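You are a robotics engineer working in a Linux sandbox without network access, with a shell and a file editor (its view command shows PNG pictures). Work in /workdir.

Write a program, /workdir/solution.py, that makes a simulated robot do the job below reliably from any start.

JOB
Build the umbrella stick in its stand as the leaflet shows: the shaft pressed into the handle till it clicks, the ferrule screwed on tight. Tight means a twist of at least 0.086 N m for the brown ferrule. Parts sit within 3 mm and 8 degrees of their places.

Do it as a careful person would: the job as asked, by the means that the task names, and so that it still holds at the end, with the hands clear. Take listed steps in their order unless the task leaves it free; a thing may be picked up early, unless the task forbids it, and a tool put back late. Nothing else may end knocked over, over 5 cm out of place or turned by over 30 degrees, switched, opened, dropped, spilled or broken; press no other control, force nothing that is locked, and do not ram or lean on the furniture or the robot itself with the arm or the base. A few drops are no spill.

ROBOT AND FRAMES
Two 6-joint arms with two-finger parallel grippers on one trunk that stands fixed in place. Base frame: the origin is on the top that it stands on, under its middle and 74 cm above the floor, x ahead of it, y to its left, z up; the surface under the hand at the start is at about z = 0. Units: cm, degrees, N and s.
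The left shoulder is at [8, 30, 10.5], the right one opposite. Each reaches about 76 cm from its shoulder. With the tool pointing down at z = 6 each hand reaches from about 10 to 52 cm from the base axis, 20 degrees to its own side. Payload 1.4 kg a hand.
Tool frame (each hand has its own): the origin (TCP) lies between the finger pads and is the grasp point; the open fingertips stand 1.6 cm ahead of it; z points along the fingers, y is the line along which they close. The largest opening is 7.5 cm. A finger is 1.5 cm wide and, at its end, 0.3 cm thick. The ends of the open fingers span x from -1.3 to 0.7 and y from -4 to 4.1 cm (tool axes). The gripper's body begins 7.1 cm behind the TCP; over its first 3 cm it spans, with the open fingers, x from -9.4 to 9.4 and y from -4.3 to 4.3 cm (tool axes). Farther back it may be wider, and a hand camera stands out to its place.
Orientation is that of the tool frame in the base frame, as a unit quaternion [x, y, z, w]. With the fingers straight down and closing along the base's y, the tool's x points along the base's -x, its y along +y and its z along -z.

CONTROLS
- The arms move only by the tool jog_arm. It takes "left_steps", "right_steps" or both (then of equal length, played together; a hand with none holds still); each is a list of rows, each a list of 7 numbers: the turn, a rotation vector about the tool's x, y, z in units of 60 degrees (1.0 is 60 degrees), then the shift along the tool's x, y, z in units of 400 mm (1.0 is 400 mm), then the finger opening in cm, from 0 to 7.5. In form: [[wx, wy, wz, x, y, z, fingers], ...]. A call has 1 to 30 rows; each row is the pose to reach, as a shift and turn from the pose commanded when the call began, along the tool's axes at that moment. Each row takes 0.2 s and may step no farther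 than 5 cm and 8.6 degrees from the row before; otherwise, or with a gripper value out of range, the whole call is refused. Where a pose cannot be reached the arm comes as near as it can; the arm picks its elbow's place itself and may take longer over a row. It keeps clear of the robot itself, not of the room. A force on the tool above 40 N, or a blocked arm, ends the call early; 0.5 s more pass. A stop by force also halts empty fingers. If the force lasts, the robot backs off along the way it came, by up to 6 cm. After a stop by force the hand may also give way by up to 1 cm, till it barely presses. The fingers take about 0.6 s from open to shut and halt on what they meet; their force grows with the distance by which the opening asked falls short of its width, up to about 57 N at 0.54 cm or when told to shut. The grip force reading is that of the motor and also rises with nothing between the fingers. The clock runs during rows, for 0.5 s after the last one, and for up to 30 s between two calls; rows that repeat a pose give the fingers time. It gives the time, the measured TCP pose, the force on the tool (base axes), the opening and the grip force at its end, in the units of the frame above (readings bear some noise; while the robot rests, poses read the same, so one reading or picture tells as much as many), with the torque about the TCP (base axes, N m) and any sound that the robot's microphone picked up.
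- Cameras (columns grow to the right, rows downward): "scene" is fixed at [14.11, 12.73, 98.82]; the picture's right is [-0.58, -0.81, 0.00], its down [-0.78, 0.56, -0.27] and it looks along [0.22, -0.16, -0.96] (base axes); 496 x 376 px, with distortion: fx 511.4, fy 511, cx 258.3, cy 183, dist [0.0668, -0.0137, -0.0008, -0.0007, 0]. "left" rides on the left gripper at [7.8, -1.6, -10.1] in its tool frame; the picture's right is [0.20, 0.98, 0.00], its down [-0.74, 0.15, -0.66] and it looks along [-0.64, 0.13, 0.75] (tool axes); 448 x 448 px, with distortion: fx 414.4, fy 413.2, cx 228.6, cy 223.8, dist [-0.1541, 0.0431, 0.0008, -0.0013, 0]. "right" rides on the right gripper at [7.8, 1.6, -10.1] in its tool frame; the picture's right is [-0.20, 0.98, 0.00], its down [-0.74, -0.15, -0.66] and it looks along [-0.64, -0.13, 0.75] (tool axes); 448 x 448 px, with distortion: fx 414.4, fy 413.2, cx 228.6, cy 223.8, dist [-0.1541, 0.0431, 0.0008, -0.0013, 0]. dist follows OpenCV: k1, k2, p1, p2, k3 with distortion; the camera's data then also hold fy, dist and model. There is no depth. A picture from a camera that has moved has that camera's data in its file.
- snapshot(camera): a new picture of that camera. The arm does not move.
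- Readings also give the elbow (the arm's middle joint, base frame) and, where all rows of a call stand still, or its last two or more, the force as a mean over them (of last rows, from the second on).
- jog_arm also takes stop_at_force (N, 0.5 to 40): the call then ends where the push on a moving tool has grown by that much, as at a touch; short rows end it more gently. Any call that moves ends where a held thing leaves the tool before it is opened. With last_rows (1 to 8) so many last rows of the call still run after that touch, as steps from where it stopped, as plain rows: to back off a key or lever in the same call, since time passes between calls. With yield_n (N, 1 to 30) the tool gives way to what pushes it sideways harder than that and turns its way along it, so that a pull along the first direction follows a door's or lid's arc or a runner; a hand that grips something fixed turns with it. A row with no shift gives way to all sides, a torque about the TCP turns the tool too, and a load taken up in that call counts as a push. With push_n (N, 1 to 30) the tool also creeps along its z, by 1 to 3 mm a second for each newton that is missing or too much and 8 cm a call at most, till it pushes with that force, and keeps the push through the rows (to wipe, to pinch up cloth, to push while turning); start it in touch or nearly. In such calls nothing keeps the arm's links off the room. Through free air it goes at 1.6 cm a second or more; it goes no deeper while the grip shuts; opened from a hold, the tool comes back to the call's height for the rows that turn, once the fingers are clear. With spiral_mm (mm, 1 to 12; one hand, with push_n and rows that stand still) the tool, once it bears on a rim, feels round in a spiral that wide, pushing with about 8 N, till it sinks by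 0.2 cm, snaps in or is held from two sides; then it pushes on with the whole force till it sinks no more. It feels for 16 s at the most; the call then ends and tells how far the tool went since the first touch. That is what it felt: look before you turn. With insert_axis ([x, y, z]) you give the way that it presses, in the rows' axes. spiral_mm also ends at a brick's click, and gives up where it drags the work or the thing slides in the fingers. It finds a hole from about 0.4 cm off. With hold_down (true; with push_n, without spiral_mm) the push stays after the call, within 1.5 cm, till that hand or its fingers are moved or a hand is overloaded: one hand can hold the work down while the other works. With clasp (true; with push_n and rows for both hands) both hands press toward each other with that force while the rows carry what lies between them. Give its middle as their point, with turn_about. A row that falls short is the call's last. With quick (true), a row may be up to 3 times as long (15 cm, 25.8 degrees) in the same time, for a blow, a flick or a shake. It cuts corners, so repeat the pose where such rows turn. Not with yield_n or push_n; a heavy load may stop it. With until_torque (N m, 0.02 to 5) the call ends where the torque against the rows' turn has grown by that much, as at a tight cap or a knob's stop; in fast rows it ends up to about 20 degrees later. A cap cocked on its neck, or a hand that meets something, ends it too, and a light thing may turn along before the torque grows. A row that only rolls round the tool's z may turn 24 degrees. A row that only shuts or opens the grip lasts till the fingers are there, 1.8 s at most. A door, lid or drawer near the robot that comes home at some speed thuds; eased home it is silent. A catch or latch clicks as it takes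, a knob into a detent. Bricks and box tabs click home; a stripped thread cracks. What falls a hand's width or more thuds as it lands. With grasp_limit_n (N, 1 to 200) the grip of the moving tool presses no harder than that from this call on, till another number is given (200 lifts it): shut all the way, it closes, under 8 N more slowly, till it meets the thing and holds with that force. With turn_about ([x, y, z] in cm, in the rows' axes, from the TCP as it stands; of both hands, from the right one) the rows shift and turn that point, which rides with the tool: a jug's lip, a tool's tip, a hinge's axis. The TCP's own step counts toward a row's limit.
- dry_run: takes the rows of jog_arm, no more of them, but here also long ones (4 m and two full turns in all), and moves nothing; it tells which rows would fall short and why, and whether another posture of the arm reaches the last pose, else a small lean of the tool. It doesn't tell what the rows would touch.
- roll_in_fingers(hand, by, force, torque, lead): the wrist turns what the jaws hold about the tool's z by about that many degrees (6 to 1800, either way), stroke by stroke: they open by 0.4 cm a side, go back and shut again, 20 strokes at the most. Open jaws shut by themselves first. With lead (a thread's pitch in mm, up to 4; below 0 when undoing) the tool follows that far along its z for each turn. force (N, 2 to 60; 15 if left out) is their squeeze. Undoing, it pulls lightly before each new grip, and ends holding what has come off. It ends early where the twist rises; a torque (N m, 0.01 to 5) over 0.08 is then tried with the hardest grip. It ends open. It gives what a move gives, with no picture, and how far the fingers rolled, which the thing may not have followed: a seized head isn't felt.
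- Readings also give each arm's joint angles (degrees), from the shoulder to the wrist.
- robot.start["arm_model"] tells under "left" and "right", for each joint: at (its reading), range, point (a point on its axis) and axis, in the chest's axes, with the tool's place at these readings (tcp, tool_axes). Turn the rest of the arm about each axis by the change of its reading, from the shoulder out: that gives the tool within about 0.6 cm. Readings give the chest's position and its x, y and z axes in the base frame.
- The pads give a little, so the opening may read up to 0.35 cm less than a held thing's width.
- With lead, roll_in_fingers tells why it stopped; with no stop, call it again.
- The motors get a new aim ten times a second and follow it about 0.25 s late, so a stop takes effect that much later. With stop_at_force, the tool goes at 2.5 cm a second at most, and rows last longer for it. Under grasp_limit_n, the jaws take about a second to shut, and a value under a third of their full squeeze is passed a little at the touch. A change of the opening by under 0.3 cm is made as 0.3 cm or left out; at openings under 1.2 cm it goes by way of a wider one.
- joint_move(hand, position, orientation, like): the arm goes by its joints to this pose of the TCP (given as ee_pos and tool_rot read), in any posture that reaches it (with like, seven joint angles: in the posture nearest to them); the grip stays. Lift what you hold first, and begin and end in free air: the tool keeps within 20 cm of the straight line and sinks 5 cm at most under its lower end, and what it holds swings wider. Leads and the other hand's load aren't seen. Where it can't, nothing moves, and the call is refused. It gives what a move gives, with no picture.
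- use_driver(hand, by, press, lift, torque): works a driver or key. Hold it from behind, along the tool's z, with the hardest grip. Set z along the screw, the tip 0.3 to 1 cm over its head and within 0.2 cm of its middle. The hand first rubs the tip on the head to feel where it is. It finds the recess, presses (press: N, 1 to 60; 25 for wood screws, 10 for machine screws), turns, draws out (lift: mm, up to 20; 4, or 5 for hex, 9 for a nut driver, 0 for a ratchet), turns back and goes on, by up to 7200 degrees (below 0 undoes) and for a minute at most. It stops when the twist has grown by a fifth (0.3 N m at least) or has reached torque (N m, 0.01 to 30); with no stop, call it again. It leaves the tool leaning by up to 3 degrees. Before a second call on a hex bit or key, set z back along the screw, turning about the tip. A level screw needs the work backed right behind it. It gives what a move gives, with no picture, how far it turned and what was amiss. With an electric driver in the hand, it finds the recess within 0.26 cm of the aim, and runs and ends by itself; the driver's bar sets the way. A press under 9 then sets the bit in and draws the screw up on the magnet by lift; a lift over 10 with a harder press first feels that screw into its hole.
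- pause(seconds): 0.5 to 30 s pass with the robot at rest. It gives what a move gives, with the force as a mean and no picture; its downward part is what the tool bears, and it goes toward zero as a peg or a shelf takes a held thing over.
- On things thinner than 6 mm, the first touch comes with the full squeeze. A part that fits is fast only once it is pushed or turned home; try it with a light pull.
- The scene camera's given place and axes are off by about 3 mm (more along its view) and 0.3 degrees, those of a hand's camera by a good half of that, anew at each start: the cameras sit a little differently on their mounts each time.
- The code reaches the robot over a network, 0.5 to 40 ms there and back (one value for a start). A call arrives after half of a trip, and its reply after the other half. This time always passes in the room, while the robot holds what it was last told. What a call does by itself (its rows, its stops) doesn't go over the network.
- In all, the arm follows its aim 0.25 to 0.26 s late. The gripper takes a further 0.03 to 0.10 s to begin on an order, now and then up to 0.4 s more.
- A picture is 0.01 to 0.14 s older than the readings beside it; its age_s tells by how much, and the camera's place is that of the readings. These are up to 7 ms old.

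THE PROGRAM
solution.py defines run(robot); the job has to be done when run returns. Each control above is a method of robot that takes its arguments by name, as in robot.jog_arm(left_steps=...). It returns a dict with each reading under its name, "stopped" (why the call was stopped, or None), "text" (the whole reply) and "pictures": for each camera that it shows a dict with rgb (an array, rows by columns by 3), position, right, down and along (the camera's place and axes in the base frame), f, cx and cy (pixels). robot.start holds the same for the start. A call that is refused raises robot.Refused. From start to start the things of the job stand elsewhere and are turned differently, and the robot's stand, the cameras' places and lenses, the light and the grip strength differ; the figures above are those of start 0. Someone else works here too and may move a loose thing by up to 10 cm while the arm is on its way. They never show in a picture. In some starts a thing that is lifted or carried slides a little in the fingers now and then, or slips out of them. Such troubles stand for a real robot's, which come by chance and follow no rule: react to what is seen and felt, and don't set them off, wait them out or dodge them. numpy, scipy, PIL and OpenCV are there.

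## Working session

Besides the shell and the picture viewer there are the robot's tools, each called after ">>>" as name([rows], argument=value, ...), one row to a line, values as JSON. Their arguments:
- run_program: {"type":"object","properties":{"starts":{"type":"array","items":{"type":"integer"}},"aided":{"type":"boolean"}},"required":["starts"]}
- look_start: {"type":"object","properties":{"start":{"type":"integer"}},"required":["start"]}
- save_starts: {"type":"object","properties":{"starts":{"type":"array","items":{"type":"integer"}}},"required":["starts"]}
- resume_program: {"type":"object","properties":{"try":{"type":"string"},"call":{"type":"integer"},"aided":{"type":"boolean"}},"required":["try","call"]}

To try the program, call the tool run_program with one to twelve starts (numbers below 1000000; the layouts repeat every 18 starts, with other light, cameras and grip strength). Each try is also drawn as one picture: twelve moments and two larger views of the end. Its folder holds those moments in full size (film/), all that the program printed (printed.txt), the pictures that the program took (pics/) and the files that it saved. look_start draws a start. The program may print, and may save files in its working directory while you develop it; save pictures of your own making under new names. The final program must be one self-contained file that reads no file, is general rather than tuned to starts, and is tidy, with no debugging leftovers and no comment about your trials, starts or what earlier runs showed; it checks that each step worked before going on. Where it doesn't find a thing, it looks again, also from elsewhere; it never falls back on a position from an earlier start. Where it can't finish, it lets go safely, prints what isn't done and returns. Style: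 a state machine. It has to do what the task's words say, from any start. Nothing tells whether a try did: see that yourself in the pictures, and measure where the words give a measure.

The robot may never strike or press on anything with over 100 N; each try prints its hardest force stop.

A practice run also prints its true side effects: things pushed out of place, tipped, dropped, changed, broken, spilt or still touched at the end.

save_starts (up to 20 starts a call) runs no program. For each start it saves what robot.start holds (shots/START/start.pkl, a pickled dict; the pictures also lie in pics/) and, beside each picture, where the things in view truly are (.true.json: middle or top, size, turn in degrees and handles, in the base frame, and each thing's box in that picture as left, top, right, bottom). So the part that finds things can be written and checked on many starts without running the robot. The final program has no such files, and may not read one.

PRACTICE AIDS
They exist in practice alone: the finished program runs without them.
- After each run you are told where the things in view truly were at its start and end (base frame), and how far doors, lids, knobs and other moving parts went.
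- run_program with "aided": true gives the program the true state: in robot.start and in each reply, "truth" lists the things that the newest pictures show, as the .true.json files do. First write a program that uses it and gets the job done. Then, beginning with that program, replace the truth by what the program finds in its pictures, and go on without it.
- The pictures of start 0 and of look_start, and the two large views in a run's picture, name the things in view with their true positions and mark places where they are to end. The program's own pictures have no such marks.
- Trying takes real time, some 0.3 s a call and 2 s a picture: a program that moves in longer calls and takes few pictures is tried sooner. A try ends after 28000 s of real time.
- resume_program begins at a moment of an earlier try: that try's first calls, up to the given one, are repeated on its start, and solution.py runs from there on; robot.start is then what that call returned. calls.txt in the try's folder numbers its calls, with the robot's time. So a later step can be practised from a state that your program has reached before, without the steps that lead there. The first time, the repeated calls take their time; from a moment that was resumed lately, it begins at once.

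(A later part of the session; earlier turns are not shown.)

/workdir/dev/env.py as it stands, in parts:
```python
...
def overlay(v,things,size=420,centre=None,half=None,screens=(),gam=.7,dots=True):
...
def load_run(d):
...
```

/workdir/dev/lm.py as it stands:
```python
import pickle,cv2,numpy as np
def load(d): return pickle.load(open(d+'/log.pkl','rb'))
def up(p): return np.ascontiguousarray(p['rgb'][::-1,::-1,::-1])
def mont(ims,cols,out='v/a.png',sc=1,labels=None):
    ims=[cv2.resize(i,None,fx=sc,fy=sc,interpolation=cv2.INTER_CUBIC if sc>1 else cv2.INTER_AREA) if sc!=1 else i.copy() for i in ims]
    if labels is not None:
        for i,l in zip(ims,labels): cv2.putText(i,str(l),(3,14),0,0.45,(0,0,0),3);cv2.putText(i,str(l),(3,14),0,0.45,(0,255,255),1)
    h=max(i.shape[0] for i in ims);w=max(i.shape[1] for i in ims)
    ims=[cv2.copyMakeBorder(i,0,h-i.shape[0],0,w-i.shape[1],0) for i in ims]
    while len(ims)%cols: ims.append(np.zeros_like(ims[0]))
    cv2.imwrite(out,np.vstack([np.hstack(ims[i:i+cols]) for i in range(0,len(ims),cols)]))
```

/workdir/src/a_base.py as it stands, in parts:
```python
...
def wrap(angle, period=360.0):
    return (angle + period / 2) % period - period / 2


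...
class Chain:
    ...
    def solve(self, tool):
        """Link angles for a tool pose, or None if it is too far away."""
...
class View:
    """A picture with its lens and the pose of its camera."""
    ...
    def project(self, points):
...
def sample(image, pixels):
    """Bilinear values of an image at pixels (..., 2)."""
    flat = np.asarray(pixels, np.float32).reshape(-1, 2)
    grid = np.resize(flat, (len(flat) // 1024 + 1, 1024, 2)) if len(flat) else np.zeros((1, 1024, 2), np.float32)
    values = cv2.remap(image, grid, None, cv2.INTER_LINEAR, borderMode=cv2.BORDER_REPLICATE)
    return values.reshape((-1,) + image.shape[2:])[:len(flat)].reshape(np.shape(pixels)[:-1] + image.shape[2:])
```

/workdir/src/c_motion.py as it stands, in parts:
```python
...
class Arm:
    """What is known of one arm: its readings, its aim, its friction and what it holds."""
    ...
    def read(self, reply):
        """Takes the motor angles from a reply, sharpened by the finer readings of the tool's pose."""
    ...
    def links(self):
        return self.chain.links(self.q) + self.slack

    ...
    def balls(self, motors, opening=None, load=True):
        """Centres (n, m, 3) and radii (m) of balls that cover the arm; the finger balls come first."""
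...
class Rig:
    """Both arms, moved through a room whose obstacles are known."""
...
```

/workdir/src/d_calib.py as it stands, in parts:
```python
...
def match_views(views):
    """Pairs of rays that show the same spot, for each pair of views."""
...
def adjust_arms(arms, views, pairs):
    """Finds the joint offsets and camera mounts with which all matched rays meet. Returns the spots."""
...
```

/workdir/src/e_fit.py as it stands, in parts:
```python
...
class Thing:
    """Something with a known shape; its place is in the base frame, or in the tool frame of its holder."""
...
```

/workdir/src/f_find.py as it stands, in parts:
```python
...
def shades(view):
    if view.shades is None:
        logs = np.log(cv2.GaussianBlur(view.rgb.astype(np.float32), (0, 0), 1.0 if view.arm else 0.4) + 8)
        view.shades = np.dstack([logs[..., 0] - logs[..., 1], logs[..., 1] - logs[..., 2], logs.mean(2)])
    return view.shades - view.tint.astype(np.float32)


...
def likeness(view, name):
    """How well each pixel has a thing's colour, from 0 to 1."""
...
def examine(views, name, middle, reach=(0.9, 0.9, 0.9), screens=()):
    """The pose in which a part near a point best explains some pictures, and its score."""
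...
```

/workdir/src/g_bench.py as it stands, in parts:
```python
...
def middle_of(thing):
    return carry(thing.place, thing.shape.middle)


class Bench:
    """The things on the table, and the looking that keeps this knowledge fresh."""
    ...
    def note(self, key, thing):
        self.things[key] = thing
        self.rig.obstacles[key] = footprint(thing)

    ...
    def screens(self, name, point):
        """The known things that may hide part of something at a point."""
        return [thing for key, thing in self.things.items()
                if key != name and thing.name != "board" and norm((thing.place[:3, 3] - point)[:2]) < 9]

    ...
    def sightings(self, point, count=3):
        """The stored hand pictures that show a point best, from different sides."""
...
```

>>> run_program(starts=[0,3,4,7,8,11,12,13,14], aided=true)

```text
start 0: the program crashed; ended at 140 s after 65 calls; force stops 0; side effects: none; picture: runs/011_start0/film.png
truly, at the start (base frame, cm): square blue handle middle [47.9, 10.1, 2.8], turned -24.0 degrees; yellow tip cup middle [28.5, 8.6, 0.9], turned -40.0 degrees; buffer spring middle [49.4, 28.4, 1.3], turned -7.0 degrees; slim runner middle [18.6, 1.3, 2.2], turned -62.0 degrees; white stop sleeve middle [11.2, -12.3, 1.1], turned -56.0 degrees; top notch middle [37.5, 19.2, 1.6], turned 34.0 degrees; green felt washer middle [45.3, -7.0, 2.1], turned -83.0 degrees; red rosette middle [26.0, 23.5, 2.1], turned -92.0 degrees; silver top cap middle [33.2, -14.6, 2.3], turned -83.0 degrees; short shaft middle [39.0, 23.0, 9.7], turned -92.0 degrees; brown ferrule middle [42.9, 7.5, 1.9], turned 154.0 degrees; red upper shell middle [40.8, -31.0, 1.8], turned -90.0 degrees; teal upper shell middle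 [40.8, -25.5, 1.8], turned -90.0 degrees; yellow upper shell middle [40.8, -36.5, 1.8], turned -90.0 degrees; shell board middle [35.0, -31.0, 0.5], turned -90.0 degrees; teal lower shell middle [29.6, -31.0, 1.7], turned -90.0 degrees
truly, at the end (base frame, cm): square blue handle middle [47.9, 10.1, 2.8], turned -24.0 degrees; yellow tip cup middle [28.5, 8.6, 0.9], turned -40.0 degrees; buffer spring middle [49.4, 28.4, 1.3], turned -7.0 degrees; slim runner middle [18.6, 1.3, 2.2], turned -62.0 degrees; white stop sleeve middle [11.2, -12.3, 1.1], turned -56.0 degrees; top notch middle [37.5, 19.2, 1.6], turned 34.0 degrees; green felt washer middle [45.3, -7.0, 2.1], turned -83.0 degrees; red rosette middle [26.0, 23.5, 2.1], turned -92.0 degrees; silver top cap middle [33.2, -14.6, 2.3], turned -83.0 degrees; short shaft middle [39.0, 23.0, 9.7], turned -92.0 degrees; brown ferrule middle [42.9, 7.5, 1.9], turned 154.0 degrees; red lower shell middle [29.6, -36.5, 1.7], turned -90.0 degrees; teal lower shell middle [29.6, -31.0, 1.7], turned -90.0 degrees; yellow lower shell middle [29.6, -25.5, 1.7], turned -90.0 degrees; shell board middle [35.0, -31.0, 0.5], turned -90.0 degrees; yellow upper shell middle [40.8, -36.5, 1.8], turned -90.0 degrees
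Traceback (most recent call last):
  File "solution.py", line 1368, in run
    try: body(robot,rig,T,X)
         ~~~~^^^^^^^^^^^^^^^
  File "solution.py", line 1377, in body
    t0=time.process_time();b.find(n,b.scenes);rig.log('cpu',round(time.process_time()-t0,1))
                           ~~~~~~^^^^^^^^^^^^
  File "solution.py", line 1328, in find
    score, thing = self.verify(name, point, best < SURE)
                   ~~~~~~~~~~~^^^^^^^^^^^^^^^^^^^^^^^^^^
  File "solution.py", line 1312, in verify
    if len(self.sightings(point)) >= 2 or not eager or not self.look(point):
                                                           ~~~~~~~~~^^^^^^^
  File "solution.py", line 1209, in look
    self.rig.travel(arm, goal)
    ~~~~~~~~~~~~~~~^^^^^^^^^^^
  File "solution.py", line 684, in travel
    self.follow(arm, path, 3.2)
    ~~~~~~~~~~~^^^^^^^^^^^^^^^^
  File "solution.py", line 550, in follow
    self.send(arm, aims + aims[-1:], **options)
    ~~~~~~~~~^^^^^^^^^^^^^^^^^^^^^^^^^^^^^^^^^^
  File "solution.py", line 502, in send
    raise Trouble(f"a move ended early: {reply['stopped'] or 'out of reach'}")
<run_path>.Trouble: a move ended early: out of reach

start 3: the simulator could not run this start; take another

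start 4: the simulator could not run this start; take another

start 7: the program ran to its end; ended at 172 s after 70 calls; force stops 0; side effects: none; picture: runs/011_start7/film.png
truly, at the start (base frame, cm): square blue handle middle [34.9, 15.6, 2.4], turned 165.0 degrees; yellow tip cup middle [22.7, -8.1, 1.8], turned -160.0 degrees; buffer spring middle [20.9, 8.4, 1.3], turned 108.0 degrees; slim runner middle [49.2, -19.3, 2.2], turned -174.0 degrees; white stop sleeve middle [45.0, 3.2, 1.1], turned 115.0 degrees; top notch middle [29.9, 7.5, 0.8], turned 171.0 degrees; green felt washer middle [32.5, -7.0, 2.1], turned -78.0 degrees; red rosette middle [28.4, 26.7, 2.1], turned -106.0 degrees; silver top cap middle [21.0, -15.6, 2.3], turned -78.0 degrees; short shaft middle [40.9, 23.2, 9.7], turned -106.0 degrees; brown ferrule middle [40.9, -6.5, 1.9], turned 28.0 degrees; red upper shell middle [40.8, -31.0, 1.8], turned -90.0 degrees; teal upper shell middle [40.8, -25.5, 1.8], turned -90.0 degrees; yellow upper shell middle [40.8, -36.5, 1.8], turned -90.0 degrees; shell board middle [35.0, -31.0, 0.5], turned -90.0 degrees; teal lower shell middle [29.6, -31.0, 1.7], turned -90.0 degrees
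truly, at the end (base frame, cm): square blue handle middle [34.9, 15.6, 2.4], turned 165.0 degrees; yellow tip cup middle [22.7, -8.1, 1.8], turned -160.0 degrees; buffer spring middle [20.9, 8.4, 1.3], turned 108.0 degrees; slim runner middle [49.2, -19.3, 2.2], turned -174.0 degrees; white stop sleeve middle [45.0, 3.2, 1.1], turned 115.0 degrees; top notch middle [29.9, 7.5, 0.8], turned 171.0 degrees; green felt washer middle [32.5, -7.0, 2.1], turned -78.0 degrees; red rosette middle [28.4, 26.7, 2.1], turned -106.0 degrees; short shaft middle [40.9, 23.2, 9.7], turned -106.0 degrees; brown ferrule middle [40.9, -6.5, 1.9], turned 28.0 degrees; peg board middle [26.8, -11.3, 1.1], turned -78.0 degrees; peg board middle [33.9, 22.0, 2.0], turned -106.0 degrees; yellow lower shell middle [29.6, -25.5, 1.7], turned -90.0 degrees; teal lower shell middle [29.6, -31.0, 1.7], turned -90.0 degrees; teal upper shell middle [40.8, -25.5, 1.8], turned -90.0 degrees; shell board middle [35.0, -31.0, 0.5], turned -90.0 degrees

start 8: the program crashed; ended at 181 s after 74 calls; force stops 0; side effects: none; picture: runs/011_start8/film.png
truly, at the start (base frame, cm): square blue handle middle [39.0, 30.1, 2.8], turned -107.0 degrees; yellow tip cup middle [19.1, -3.0, 0.9], turned -143.0 degrees; buffer spring middle [12.6, 14.6, 1.3], turned -178.0 degrees; slim runner middle [47.5, 19.8, 2.2], turned -7.0 degrees; white stop sleeve middle [19.5, 12.8, 1.1], turned -67.0 degrees; top notch middle [46.7, 6.6, 0.7], turned -157.0 degrees; green felt washer middle [44.8, -9.1, 2.1], turned -90.0 degrees; red rosette middle [27.2, 22.0, 2.1], turned -92.0 degrees; silver top cap middle [31.8, -15.0, 2.3], turned -90.0 degrees; short shaft middle [40.2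, 21.5, 9.7], turned -92.0 degrees; brown ferrule middle [37.6, -0.2, 2.7], turned -45.0 degrees; red upper shell middle [40.8, -31.0, 1.8], turned -90.0 degrees; teal upper shell middle [40.8, -25.5, 1.8], turned -90.0 degrees; yellow upper shell middle [40.8, -36.5, 1.8], turned -90.0 degrees; shell board middle [35.0, -31.0, 0.5], turned -90.0 degrees; teal lower shell middle [29.6, -31.0, 1.7], turned -90.0 degrees
truly, at the end (base frame, cm): square blue handle middle [39.0, 30.1, 2.8], turned -107.0 degrees; yellow tip cup middle [19.1, -3.0, 0.9], turned -143.0 degrees; buffer spring middle [12.6, 14.6, 1.3], turned -178.0 degrees; slim runner middle [47.5, 19.8, 2.2], turned -7.0 degrees; white stop sleeve middle [19.5, 12.8, 1.1], turned -67.0 degrees; top notch middle [46.7, 6.6, 0.7], turned -157.0 degrees; green felt washer middle [44.8, -9.1, 2.1], turned -90.0 degrees; red rosette middle [27.2, 22.0, 2.1], turned -92.0 degrees; silver top cap middle [31.8, -15.0, 2.3], turned -90.0 degrees; short shaft middle [40.2, 21.5, 9.7], turned -92.0 degrees; brown ferrule middle [37.6, -0.2, 2.7], turned -45.0 degrees; peg board middle [33.5, 18.7, 2.0], turned -92.0 degrees
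Traceback (most recent call last):
  File "solution.py", line 1368, in run
    try: body(robot,rig,T,X)
         ~~~~^^^^^^^^^^^^^^^
  File "solution.py", line 1377, in body
    t0=time.process_time();b.find(n,b.scenes);rig.log('cpu',round(time.process_time()-t0,1))
                           ~~~~~~^^^^^^^^^^^^
  File "solution.py", line 1328, in find
    score, thing = self.verify(name, point, best < SURE)
                   ~~~~~~~~~~~^^^^^^^^^^^^^^^^^^^^^^^^^^
  File "solution.py", line 1312, in verify
    if len(self.sightings(point)) >= 2 or not eager or not self.look(point):
                                                           ~~~~~~~~~^^^^^^^
  File "solution.py", line 1209, in look
    self.rig.travel(arm, goal)
    ~~~~~~~~~~~~~~~^^^^^^^^^^^
  File "solution.py", line 684, in travel
    self.follow(arm, path, 3.2)
    ~~~~~~~~~~~^^^^^^^^^^^^^^^^
  File "solution.py", line 550, in follow
    self.send(arm, aims + aims[-1:], **options)
    ~~~~~~~~~^^^^^^^^^^^^^^^^^^^^^^^^^^^^^^^^^^
  File "solution.py", line 502, in send
    raise Trouble(f"a move ended early: {reply['stopped'] or 'out of reach'}")
<run_path>.Trouble: a move ended early: out of reach

start 11: the program crashed; ended at 135 s after 61 calls; force stops 0; side effects: none; picture: runs/011_start11/film.png
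truly, at the start (base frame, cm): square blue handle middle [15.2, 24.4, 2.8], turned 146.0 degrees; yellow tip cup middle [17.9, 6.7, 0.9], turned 61.0 degrees; buffer spring middle [27.9, 14.7, 2.2], turned 17.0 degrees; slim runner middle [29.6, -3.7, 3.0], turned 5.0 degrees; white stop sleeve middle [43.3, -9.5, 1.1], turned -71.0 degrees; top notch middle [32.2, 7.2, 0.7], turned -130.0 degrees; green felt washer middle [34.5, -15.9, 2.1], turned -100.0 degrees; red rosette middle [23.7, 20.5, 2.1], turned -87.0 degrees; silver top cap middle [20.6, -19.7, 2.3], turned -100.0 degrees; short shaft middle [36.7, 21.1, 9.7], turned -87.0 degrees; brown ferrule middle [40.4, -4.5, 1.9], turned 33.0 degrees; teal upper shell middle [35.8, -30.5, 1.8], turned -90.0 degrees; red upper shell middle [35.8, -36.0, 1.8], turned -90.0 degrees; yellow upper shell middle [35.8, -41.5, 1.8], turned -90.0 degrees; shell board middle [30.0, -36.0, 0.5], turned -90.0 degrees; peg board middle [30.3, 17.8, 2.0], turned -87.0 degrees
truly, at the end (base frame, cm): square blue handle middle [15.2, 24.4, 2.8], turned 146.0 degrees; yellow tip cup middle [17.9, 6.7, 0.9], turned 61.0 degrees; buffer spring middle [27.9, 14.7, 2.2], turned 17.0 degrees; slim runner middle [29.6, -3.7, 3.0], turned 5.0 degrees; white stop sleeve middle [43.3, -9.5, 1.1], turned -71.0 degrees; top notch middle [32.2, 7.2, 0.7], turned -130.0 degrees; green felt washer middle [34.5, -15.9, 2.1], turned -100.0 degrees; red rosette middle [23.7, 20.5, 2.1], turned -87.0 degrees; silver top cap middle [20.6, -19.7, 2.3], turned -100.0 degrees; short shaft middle [36.7, 21.1, 9.7], turned -87.0 degrees; brown ferrule middle [40.4, -4.5, 1.9], turned 33.0 degrees; peg board middle [30.3, 17.8, 2.0], turned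 -87.0 degrees; red lower shell middle [24.6, -41.5, 1.7], turned -90.0 degrees; teal lower shell middle [24.6, -36.0, 1.7], turned -90.0 degrees; yellow upper shell middle [35.8, -41.5, 1.8], turned -90.0 degrees; shell board middle [30.0, -36.0, 0.5], turned -90.0 degrees
Traceback (most recent call last):
  File "solution.py", line 1368, in run
    try: body(robot,rig,T,X)
         ~~~~^^^^^^^^^^^^^^^
  File "solution.py", line 1377, in body
    t0=time.process_time();b.find(n,b.scenes);rig.log('cpu',round(time.process_time()-t0,1))
                           ~~~~~~^^^^^^^^^^^^
  File "solution.py", line 1328, in find
    score, thing = self.verify(name, point, best < SURE)
                   ~~~~~~~~~~~^^^^^^^^^^^^^^^^^^^^^^^^^^
  File "solution.py", line 1312, in verify
    if len(self.sightings(point)) >= 2 or not eager or not self.look(point):
                                                           ~~~~~~~~~^^^^^^^
  File "solution.py", line 1209, in look
    self.rig.travel(arm, goal)
    ~~~~~~~~~~~~~~~^^^^^^^^^^^
  File "solution.py", line 684, in travel
    self.follow(arm, path, 3.2)
    ~~~~~~~~~~~^^^^^^^^^^^^^^^^
  File "solution.py", line 550, in follow
    self.send(arm, aims + aims[-1:], **options)
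    ~~~~~~~~~^^^^^^^^^^^^^^^^^^^^^^^^^^^^^^^^^^
  File "solution.py", line 502, in send
    raise Trouble(f"a move ended early: {reply['stopped'] or 'out of reach'}")
<run_path>.Trouble: a move ended early: out of reach

start 12: the simulator could not run this start; take another

start 13: the program ran to its end; ended at 187 s after 74 calls; force stops 0; side effects: none; picture: runs/011_start13/film.png
truly, at the start (base frame, cm): square blue handle middle [29.4, 27.5, 2.8], turned 146.0 degrees; yellow tip cup middle [32.2, 4.1, 1.7], turned -14.0 degrees; buffer spring middle [39.8, -0.5, 1.3], turned 72.0 degrees; slim runner middle [23.6, -5.7, 1.0], turned 107.0 degrees; white stop sleeve middle [43.1, -25.0, 1.1], turned -176.0 degrees; top notch middle [38.1, 24.1, 0.7], turned -65.0 degrees; green felt washer middle [38.3, -12.6, 2.1], turned -87.0 degrees; red rosette middle [23.5, 17.5, 2.1], turned -90.0 degrees; silver top cap middle [25.6, -19.2, 2.3], turned -87.0 degrees; short shaft middle [36.5, 17.5, 9.7], turned -90.0 degrees; brown ferrule middle [36.8, -4.4, 1.9], turned -179.0 degrees; teal upper shell middle [35.8, -30.5, 1.8], turned -90.0 degrees; red upper shell middle [35.8, -36.0, 1.8], turned -90.0 degrees; yellow upper shell middle [35.8, -41.5, 1.8], turned -90.0 degrees; shell board middle [30.0, -36.0, 0.5], turned -90.0 degrees; yellow lower shell middle [24.6, -30.5, 1.7], turned -90.0 degrees
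truly, at the end (base frame, cm): square blue handle middle [29.4, 27.5, 2.8], turned 146.0 degrees; yellow tip cup middle [32.2, 4.1, 1.7], turned -14.0 degrees; buffer spring middle [39.8, -0.5, 1.3], turned 72.0 degrees; slim runner middle [23.6, -5.7, 1.0], turned 107.0 degrees; white stop sleeve middle [43.1, -25.0, 1.1], turned -176.0 degrees; top notch middle [38.1, 24.1, 0.7], turned -65.0 degrees; green felt washer middle [38.3, -12.6, 2.1], turned -87.0 degrees; red rosette middle [23.5, 17.5, 2.1], turned -90.0 degrees; silver top cap middle [25.6, -19.2, 2.3], turned -87.0 degrees; short shaft middle [36.5, 17.5, 9.7], turned -90.0 degrees; brown ferrule middle [36.8, -4.4, 1.9], turned -179.0 degrees; peg board middle [32.0, -15.9, 1.1], turned -87.0 degrees; peg board middle [30.0, 14.5, 2.0], turned -90.0 degrees; stick leaflet middle [57.5, -1.7, 13.3], turned -90.0 degrees; teal upper shell middle [35.8, -30.5, 1.8], turned -90.0 degrees; yellow lower shell middle [24.6, -30.5, 1.7], turned -90.0 degrees

start 14: the program ran to its end; ended at 200 s after 85 calls; force stops 0; side effects: none; picture: runs/011_start14/film.png
truly, at the start (base frame, cm): square blue handle middle [43.9, 2.5, 2.8], turned -35.0 degrees; yellow tip cup middle [13.8, -15.1, 0.9], turned -89.0 degrees; buffer spring middle [46.0, 8.6, 1.3], turned -69.0 degrees; slim runner middle [18.1, 2.6, 2.2], turned -33.0 degrees; white stop sleeve middle [41.8, -3.0, 1.1], turned 133.0 degrees; top notch middle [30.3, 9.7, 1.0], turned -3.0 degrees; green felt washer middle [43.4, -10.9, 2.1], turned -95.0 degrees; red rosette middle [26.1, 25.5, 2.1], turned -74.0 degrees; silver top cap middle [29.9, -15.8, 2.3], turned -95.0 degrees; short shaft middle [38.6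, 29.0, 9.7], turned -74.0 degrees; brown ferrule middle [15.0, -7.4, 1.9], turned -61.0 degrees; red upper shell middle [40.8, -31.0, 1.8], turned -90.0 degrees; teal upper shell middle [40.8, -25.5, 1.8], turned -90.0 degrees; yellow upper shell middle [40.8, -36.5, 1.8], turned -90.0 degrees; shell board middle [35.0, -31.0, 0.5], turned -90.0 degrees; peg board middle [33.1, 24.4, 2.0], turned -74.0 degrees
truly, at the end (base frame, cm): square blue handle middle [43.9, 2.5, 2.8], turned -35.0 degrees; yellow tip cup middle [13.8, -15.1, 0.9], turned -89.0 degrees; buffer spring middle [46.0, 8.6, 1.3], turned -69.0 degrees; slim runner middle [18.1, 2.6, 2.2], turned -33.0 degrees; white stop sleeve middle [41.8, -3.0, 1.1], turned 133.0 degrees; top notch middle [30.3, 9.7, 1.0], turned -3.0 degrees; green felt washer middle [43.4, -10.9, 2.1], turned -95.0 degrees; red rosette middle [26.1, 25.5, 2.1], turned -74.0 degrees; silver top cap middle [29.9, -15.8, 2.3], turned -95.0 degrees; short shaft middle [38.6, 29.0, 9.7], turned -74.0 degrees; yellow lower shell middle [29.6, -25.5, 1.7], turned -90.0 degrees; teal lower shell middle [29.6, -31.0, 1.7], turned -90.0 degrees; red lower shell middle [29.6, -36.5, 1.7], turned -90.0 degrees; shell board middle [35.0, -31.0, 0.5], turned -90.0 degrees; peg board middle [36.7, -13.4, 1.1], turned -95.0 degrees; teal upper shell middle [40.8, -25.5, 1.8], turned -90.0 degrees
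```

```bash
cd /workdir; ls runs | tail -9; for s in 0 8 11; do grep REPLY runs/011_start$s/log.txt | cut -c1-400; tail -n 2 runs/011_start$s/calls.txt | cut -c1-200; done; cut -c1-190 runs/011_start7/log.txt; for s in 13 14; do grep -E "RESULT|calib|holder" runs/011_start$s/log.txt | cut -c1-220; done; free -m
```

```text
011_start0
011_start11
011_start12
011_start13
011_start14
011_start3
011_start4
011_start7
011_start8
[64 139s] REPLY None ["right hand out of reach, approached as far as the arm can: row 8 (row 8: the arm would meet the robot's body; short by 0.4 cm and 1.0 degrees)"]
64 139.1 s jog_arm
65 140.0 s joint_move
[73 180s] REPLY None ["right hand out of reach, approached as far as the arm can: row 7 (row 7: the arm would meet the robot's body; short by 0.4 cm and 1.0 degrees)"]
73 180.4 s jog_arm
74 181.3 s joint_move
[60 134s] REPLY None ["left hand out of reach, approached as far as the arm can: row 14 (row 14: the arm would meet the robot's body; short by 0.5 cm and 2.0 degrees)"]
60 134.3 s jog_arm
61 135.3 s joint_move
[7 16s] fixture stand 0.82 [35.04  4.62  0.  ]
[7 16s] fixture board 1 0.29 [ 26.77 -11.06   0.  ]
[7 16s] fixture board 2 0.26 [33.93 22.06  0.  ]
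[52 101s] calibrated 22 9231 [array([ 2.09, -0.07, -0.44, -4.47, -1.35,  0.11]), array([-2.21,  0.55, -0.46,  2.69,  1.74,  2.25])] [-0.45 -0.5   0.  ] [array([35.54,  3.19]), array([ 26.64,
[52 101s] holder [0.3  0.21 0.14 0.13]
[52 101s] holder [42.47 21.83  0.9 ] 2 0.33 [-0.07 -0.07 -0.13] [ 0.13 -0.2   0.  ]
[52 101s] hints handle [(0.55, array([36., 15.]))]
[52 101s]   verify handle [36.08 14.53  2.4 ] 2 0.53 [36.2  14.45  2.19] [0.28 0.96 0.04]
[52 101s] cpu 0.9
[52 101s] hints rosette [(0.89, array([30., 26.])), (0.65, array([ 26., -38.])), (0.64, array([ 30., -38.])), (0.6, array([ 38., -33.]))]
[55 125s]   verify rosette [30.06 25.9   2.05] 2 0.86 [30.01 25.84  1.84] [ 0.02 -0.    1.  ]
[55 125s] cpu 0.5
[55 125s] hints washer [(0.8, array([33., -8.])), (0.37, array([ 42., -28.])), (0.31, array([ 32., -33.])), (0.3, array([ 37., -26.])), (0.26, array([54., 42.]))]
[55 125s]   verify washer [32.54 -8.14  2.05] 2 0.85 [32.6  -8.11  2.1 ] [-0.01 -0.    1.  ]
[55 125s] cpu 69.3
[55 125s] hints cup [(0.74, array([23., -9.])), (0.63, array([ 42., -38.])), (0.63, array([ 37., -38.])), (0.61, array([ 30., -26.])), (0.59, array([ 27., -26.]))]
[55 125s]   verify cup [22.57 -8.76  1.8 ] 2 0.88 [22.84 -8.71  1.94] [ 0.   -0.01  1.  ]
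[55 125s]   verify cup [ 30.27 -26.49   1.56] 1 0.66 [ 30.58 -26.93   1.81] [ 0.11 -0.02  0.99]
[55 125s]   verify cup [ 26.61 -26.39   1.56] 1 0.61 [ 26.62 -26.73   1.58] [-0.07  0.07  1.  ]
[55 125s] cpu 0.5
[55 125s] hints ferrule [(0.59, array([41., -8.]))]
[55 125s]   verify ferrule [40.84 -8.05  1.9 ] 2 0.66 [41.25 -8.2   1.57] [ 0.03 -0.01  1.  ]
[55 125s] cpu 0.8
[55 125s] hints cap [(0.67, array([ 21., -16.])), (0.37, array([57., 20.])), (0.29, array([ 9., 22.])), (0.24, array([46.,  2.])), (0.2, array([  7., -25.]))]
[55 125s]   verify cap [ 20.6  -16.26   2.3 ] 2 0.75 [ 20.87 -16.15   2.38] [ 0.   -0.02  1.  ]
[55 125s] cpu 0.5
[55 125s] hints runner [(0.41, array([13., 32.])), (0.33, array([ 49., -21.])), (0.18, array([35., 12.])), (0.12, array([30.,  6.]))]
[61 143s]   verify runner [13.24 31.71  1.13] 2 0.07 [12.11 32.61  1.54] [-0.99  0.11 -0.04]
[65 154s]   verify runner [ 48.92 -21.4    2.2 ] 2 0.39 [ 48.65 -21.47   2.07] [0.01 0.01 1.  ]
[65 154s]   verify runner [34.79 12.49  1.13] 3 0.14 [35.18 13.55  1.44] [0.46 0.88 0.06]
[65 154s]   verify runner [30.23  5.67  1.13] 3 0.23 [30.34  5.13  1.39] [ 0.17  0.94 -0.29]
[65 154s] cpu 6.5
[65 154s] hints notch [(0.56, array([ 50., -22.])), (0.49, array([12., 31.])), (0.24, array([30.,  6.])), (0.21, array([35., 13.]))]
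[65 154s]   verify notch [ 50.3  -21.84   0.98] 2 0.01 [ 49.4  -22.64   1.65] [-0.35  0.17  0.92]
[65 154s]   verify notch [12.48 30.63  0.98] 2 0.11 [11.59 29.67  1.88] [-0.8   0.05  0.59]
[65 154s]   verify notch [30.28  6.09  0.98] 3 0.41 [30.46  6.18  0.83] [0.03 0.74 0.67]
[65 154s]   verify notch [34.56 13.04  0.98] 3 0.34 [35.4  12.96  1.24] [-0.21 -0.16  0.97]
[65 154s] cpu 2.0
[65 154s] hints sleeve [(0.71, array([46.,  1.])), (0.42, array([22.,  8.])), (0.23, array([53., 26.])), (0.22, array([36., 17.])), (0.18, array([38., 17.]))]
[65 154s]   verify sleeve [45.77  1.46  1.1 ] 2 0.8 [45.73  1.43  1.  ] [-0.02  0.    1.  ]
[65 154s] cpu 0.5
[65 154s] hints spring [(0.43, array([22.,  8.])), (0.28, array([52., 26.])), (0.24, array([36., 17.])), (0.17, array([39., 14.])), (0.14, array([35., 14.]))]
[70 172s]   verify spring [21.55  7.84  1.3 ] 2 0.79 [21.76  7.68  1.6 ] [ 0.02 -0.    1.  ]
[70 172s] cpu 0.8
[70 172s] RESULT handle (array([ 1.3 , -1.15, -0.21]), 88, 90)
[70 172s] RESULT cup (array([ 0.14, -0.61,  0.14]), 0, 0)
[70 172s] RESULT spring (array([ 0.86, -0.72,  0.3 ]), 1, 0)
[70 172s] RESULT runner (array([-0.55, -2.17, -0.13]), 1, 0)
[70 172s] RESULT sleeve (array([ 0.73, -1.77, -0.1 ]), 1, 0)
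[70 172s] RESULT notch (array([ 0.56, -1.32,  0.03]), 48, 13)
[70 172s] RESULT washer (array([ 0.1 , -1.11,  0.  ]), 1, 0)
[70 172s] RESULT rosette (array([ 1.61, -0.86, -0.26]), 1, 0)
[70 172s] RESULT cap (array([-0.13, -0.55,  0.08]), 1, 0)
[70 172s] RESULT shaft (array([ 1.7 , -1.57, -0.05]), 0, 0)
[70 172s] RESULT ferrule (array([ 0.35, -1.7 , -0.33]), 2, 0)
[52 102s] calibrated 22 10760 [array([ 0.47,  0.21, -0.47, -1.91,  0.85,  2.26]), array([-1.05,  0.22, -0.3 , -0.62, -1.38,  0.4 ])] [-0.08 -1.06  0.  ] [array([30.37, -0.62]), array([30.52, 14.38]), array([ 32.24, -16.0
[52 102s] holder [0.29 0.11 0.11 0.11]
[52 102s] holder [37.04 17.34  0.9 ] 2 0.34 [-0.13 -0.07  0.  ] [0. 0. 0.]
[74 187s] RESULT handle (array([ 0.78, -0.02, -0.17]), 1, 0)
[74 187s] RESULT cup (array([ 0.43, -0.09,  0.04]), 1, 0)
[74 187s] RESULT spring (array([ 0.58, -0.13, -0.17]), 2, 0)
[74 187s] RESULT runner (array([ 0.32, -0.05, -0.18]), 82, 83)
[74 187s] RESULT sleeve (array([ 0.07, -0.2 , -0.03]), 1, 0)
[74 187s] RESULT notch (array([ 0.65, -0.21, -0.08]), 2, 0)
[74 187s] RESULT washer (array([ 0.27, -0.17,  0.01]), 2, 0)
[74 187s] RESULT rosette (array([ 0.59, -0.07, -0.09]), 3, 0)
[74 187s] RESULT cap (array([ 0.32, -0.11,  0.03]), 1, 0)
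[74 187s] RESULT shaft (array([ 0.54, -0.16, -0.05]), 0, 0)
[74 187s] RESULT ferrule (array([ 0.45, -0.24, -0.1 ]), 1, 0)
[52 98s] calibrated 22 7567 [array([ 0.4 ,  0.6 , -1.05,  1.45,  0.76,  0.27]), array([ 0.16, -0.1 , -0.09, -0.91,  0.3 , -4.34])] [-0.36 -0.63  0.  ] [array([35.2 ,  4.47]), array([ 36.81, -13.5 ]), array([33.2 , 24.31]
[52 98s] holder [0.28 0.12 0.12 0.1 ]
[52 98s] holder [38.66 28.94  0.9 ] 2 0.31 [-0.07 -0.07 -0.07] [0. 0. 0.]
[85 199s] RESULT handle (array([ 0.44, -0.07, -0.25]), 0, 0)
[85 199s] RESULT cup (array([ 0.03, -0.25,  0.38]), 0, 0)
[85 199s] RESULT spring (array([ 0.37, -0.02, -0.07]), 3, 0)
[85 199s] RESULT runner (array([ -9.62, -35.28,   0.29]), 79, 0)
[85 199s] RESULT sleeve (array([ 0.08, -0.13,  0.08]), 1, 0)
[85 199s] RESULT notch (array([-20.95, -43.72,   1.11]), 33, 50)
[85 199s] RESULT washer (array([ 0.12, -0.17,  0.03]), 1, 0)
[85 199s] RESULT rosette (array([-0.1 , -0.11, -0.03]), 1, 0)
[85 199s] RESULT cap (array([ 0.17, -0.17,  0.18]), 1, 0)
[85 199s] RESULT shaft (array([ 0.06, -0.06, -0.05]), 0, 0)
[85 199s] RESULT ferrule (array([ 0.13, -0.27,  0.25]), 1, 0)
               total        used        free      shared  buff/cache   available
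Mem:            3984         339        3576          13         287        3644
Swap:              0           0           0
```

```bash
cd /workdir && cat >> dev/env.py <<'E'
def load_survey(d):
    s,V,X=load_run(d)
    for i,(p,t,tint) in X.get('poses',{}).items(): V[i].pose,V[i].tools,V[i].tint=p,t,tint
    class R: start=s
    rig=Rig(R);b=Bench(rig);rig.wall=X.get('wall')
    for k,(n,p) in X.get('things',{}).items(): b.note(k,Thing(n,p))
    b.views=[v for v in V if v.hand];b.scenes=[v for v in V if not v.hand]
    for v in b.scenes:
        for a in rig.arms: a.q=v.arms[a.hand]['q']
        v.balls=[(c[0],r+.5) for c,r in (a.balls(a.q) for a in rig.arms)]
    return b,V,X
E
cat > /tmp/a.py <<'E'
exec(open('/workdir/dev/env.py').read())
ims=[];lab=[]
for d,n,p in (('011_start14','runner',[18.19,2.5,2.2]),('011_start14','notch',[30.31,9.55,.98]),('011_start7','runner',[48.92,-21.4,2.2]),('011_start7','notch',[30.28,6.09,.98]),('011_start13','runner',[23.96,-5.85,1.13]),('011_start13','notch',[38.45,23.84,.98])):
    b,V,X=load_survey(d);p=np.array(p);U=b.sightings(p)[:2];sc,t=examine(U,n,p,screens=b.screens(n,p))
    for v in U:
        ims.append(overlay(v,[t],240,half=55));lab.append('%s %.2f'%(n,sc))
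        px=v.project(middle_of(t));L=likeness(v,n);w=View(dict(v.rec['pic'],rgb=np.repeat((L*255).astype(np.uint8)[...,None],3,2)));w.pose=v.pose;w.tools=v.tools;w.openings=v.openings;w.hand=v.hand;w.arm=v.arm
        ims.append(overlay(w,[t],240,half=55,gam=1,dots=False));lab.append(str(sample(shades(v),px[None]+np.mgrid[-3:4,-3:4].reshape(2,-1).T).mean(0)))
mont(ims,8,labels=lab)
E
python3 /tmp/a.py
```

```text
(no output)
```

View /workdir/v/a.png

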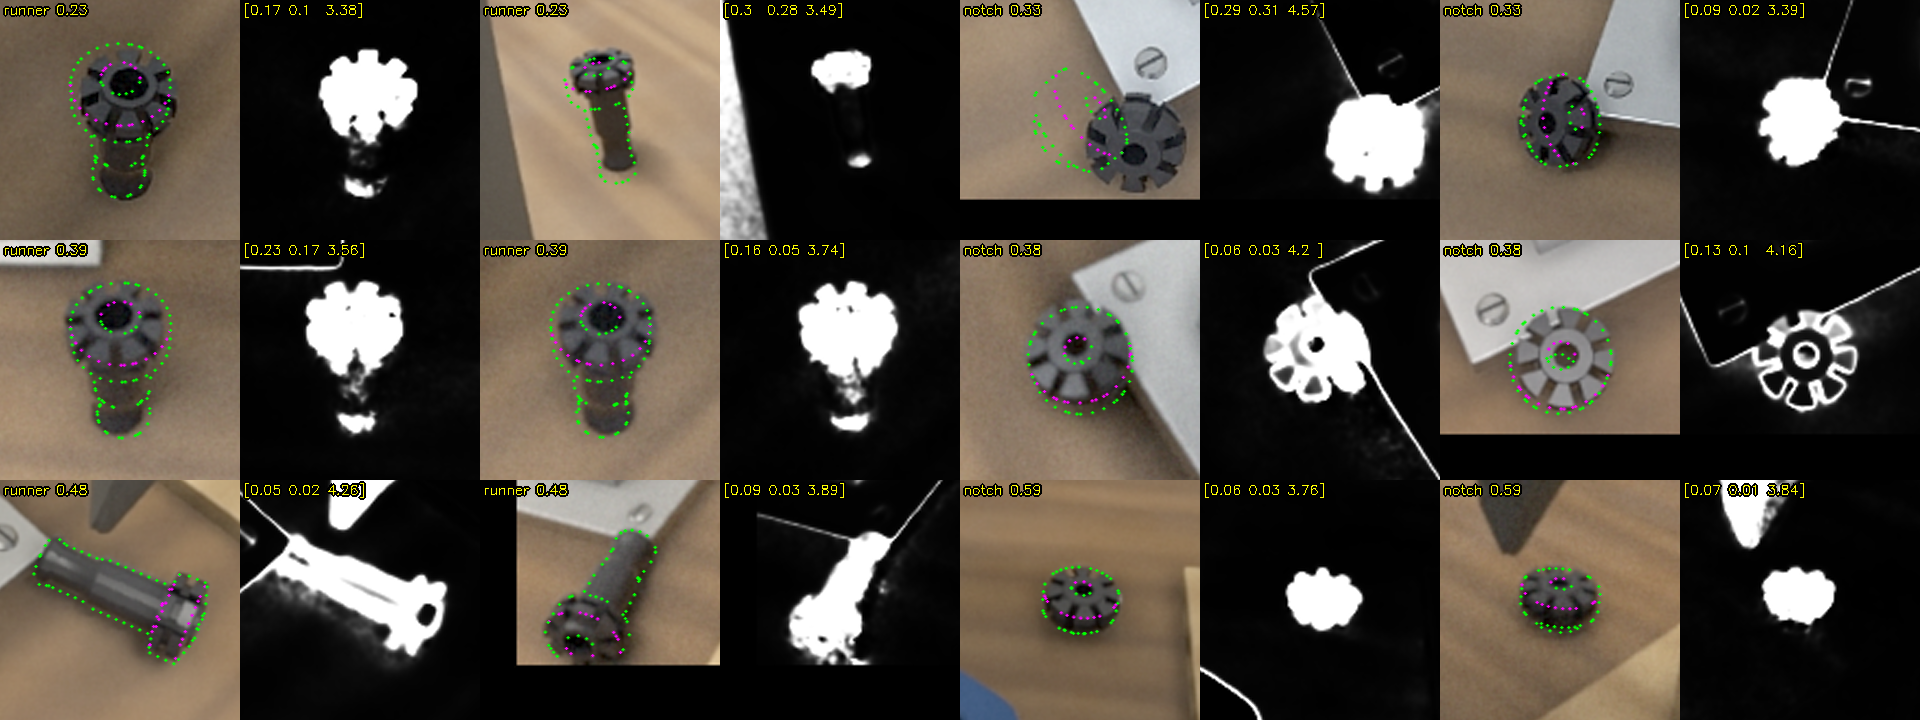

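```bash
cd /workdir && cat > /tmp/a.py <<'E'
exec(open('/workdir/dev/env.py').read())
for d in ('011_start14','011_start7','011_start13','011_start8'):
    s,V,X=load_run(d);arms=[Arm(h,s) for h in('left','right')];A={a.hand:a for a in arms};H=[v for v in V if v.hand]
    for v in H: v.arm=A[v.hand]
    fn=f'/tmp/{d}.allpairs'
    if not os.path.exists(fn): pickle.dump(match_views(H),open(fn,'wb'))
    pairs=pickle.load(open(fn,'rb'));n=sum(v.tag=='cal' for v in H)
    cnt=np.zeros(len(H),int)
    for i,j,a,b in pairs: cnt[[i,j]]+=len(a)
    print(d,cnt)
    M0=[a.mount for a in arms]
    adjust_arms(arms,H[:n],[p for p in pairs if p[1]<n]);o1=np.r_[arms[0].chain.offset,arms[1].chain.offset]
    for a,m in zip(arms,M0): a.mount=m
    adjust_arms(arms,H,pairs);o2=np.r_[arms[0].chain.offset,arms[1].chain.offset];print(o1,'\n',o2)
    J=np.array([wrap(v.arm.chain.solve(v.tools[v.hand])-v.arm.chain.links(v.motors)-v.slack) for v in H]);print('jitter rms',np.sqrt((J**2).mean(0)),'max',abs(J).max(0))
E
python3 /tmp/a.py
```

```text
011_start14 [1037 1019 1082 1402  898 1235  598  643  406  176  338 1587 1506 1259 1914 1929 1652 1544  977  571  923   16   16   31   13   27   43  315   20   52   26   74   14
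  176  152  153]
[ 0.4   0.6  -1.07  1.46  0.76  0.28  0.15 -0.08 -0.09 -0.93  0.31 -4.35] 
 [nan nan nan nan nan nan nan nan nan nan nan nan]
jitter rms [nan nan nan nan nan nan] max [nan nan nan nan nan nan]
011_start7 [1880 1521 1565 1954 1356 1594 1001  990  332   62  629 1493 1839 1335 2271 2278 1717 1696 1388  471  631   30   64   28   21  110   84  148 1004]
[ 1.8  -0.01 -0.41 -4.38 -1.45  0.53 -2.04  0.67 -0.46  2.61  1.79  2.24] 
 [ 1.84 -0.2  -0.34 -4.33 -1.5   0.43 -1.97  0.5  -0.4   2.67  1.8   2.17]
jitter rms [0.07 0.03 0.02 0.02 0.03 0.04] max [0.18 0.06 0.04 0.04 0.09 0.12]
011_start13 [1267 1325 1373 2364 2255 1859 1920 1116  125 1297  120 1705 1664 1629 2189 2265 1903 1054 1251  144   16 1019   63   14  226   12  252  238    0   12  571]
[ 0.47  0.22 -0.5  -1.9   0.86  2.27 -1.05  0.23 -0.31 -0.63 -1.37  0.4 ] 
 [ 0.39  0.09 -0.44 -1.83  0.81  2.26 -0.91  0.26 -0.34 -0.65 -1.33  0.43]
jitter rms [0.06 0.01 0.01 0.01 0.02 0.03] max [0.24 0.03 0.03 0.04 0.06 0.11]
011_start8 [1606 1719 1621 1984 1649 1830 1200 1330  321 1073  148 1833 1523 1078 2376 2180 1967 1652 1143  478  219 1156  475   34  166    0  147  290   12]
[ 0.05 -0.52 -0.05  2.29  1.62 -2.21  0.41 -0.06 -0.05  0.74 -0.37  5.83] 
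 [ 0.05 -0.43 -0.21  2.38  1.69 -2.19  0.38 -0.11 -0.02  0.74 -0.37  5.81]
jitter rms [0.09 0.03 0.02 0.02 0.04 0.04] max [0.16 0.07 0.05 0.04 0.1  0.14]/workdir/src/d_calib.py:66: RuntimeWarning: divide by zero encountered in divide
  scale = views[i].focal[0] / np.sqrt((turn_a ** 2 + turn_b ** 2).sum(1))
/workdir/src/d_calib.py:67: RuntimeWarning: invalid value encountered in multiply
  miss = across @ base * scale
/workdir/src/d_calib.py:69: RuntimeWarning: invalid value encountered in multiply
  rows = np.c_[-across, rad(turn_a), across, rad(turn_b)] * scale[:, None]
```

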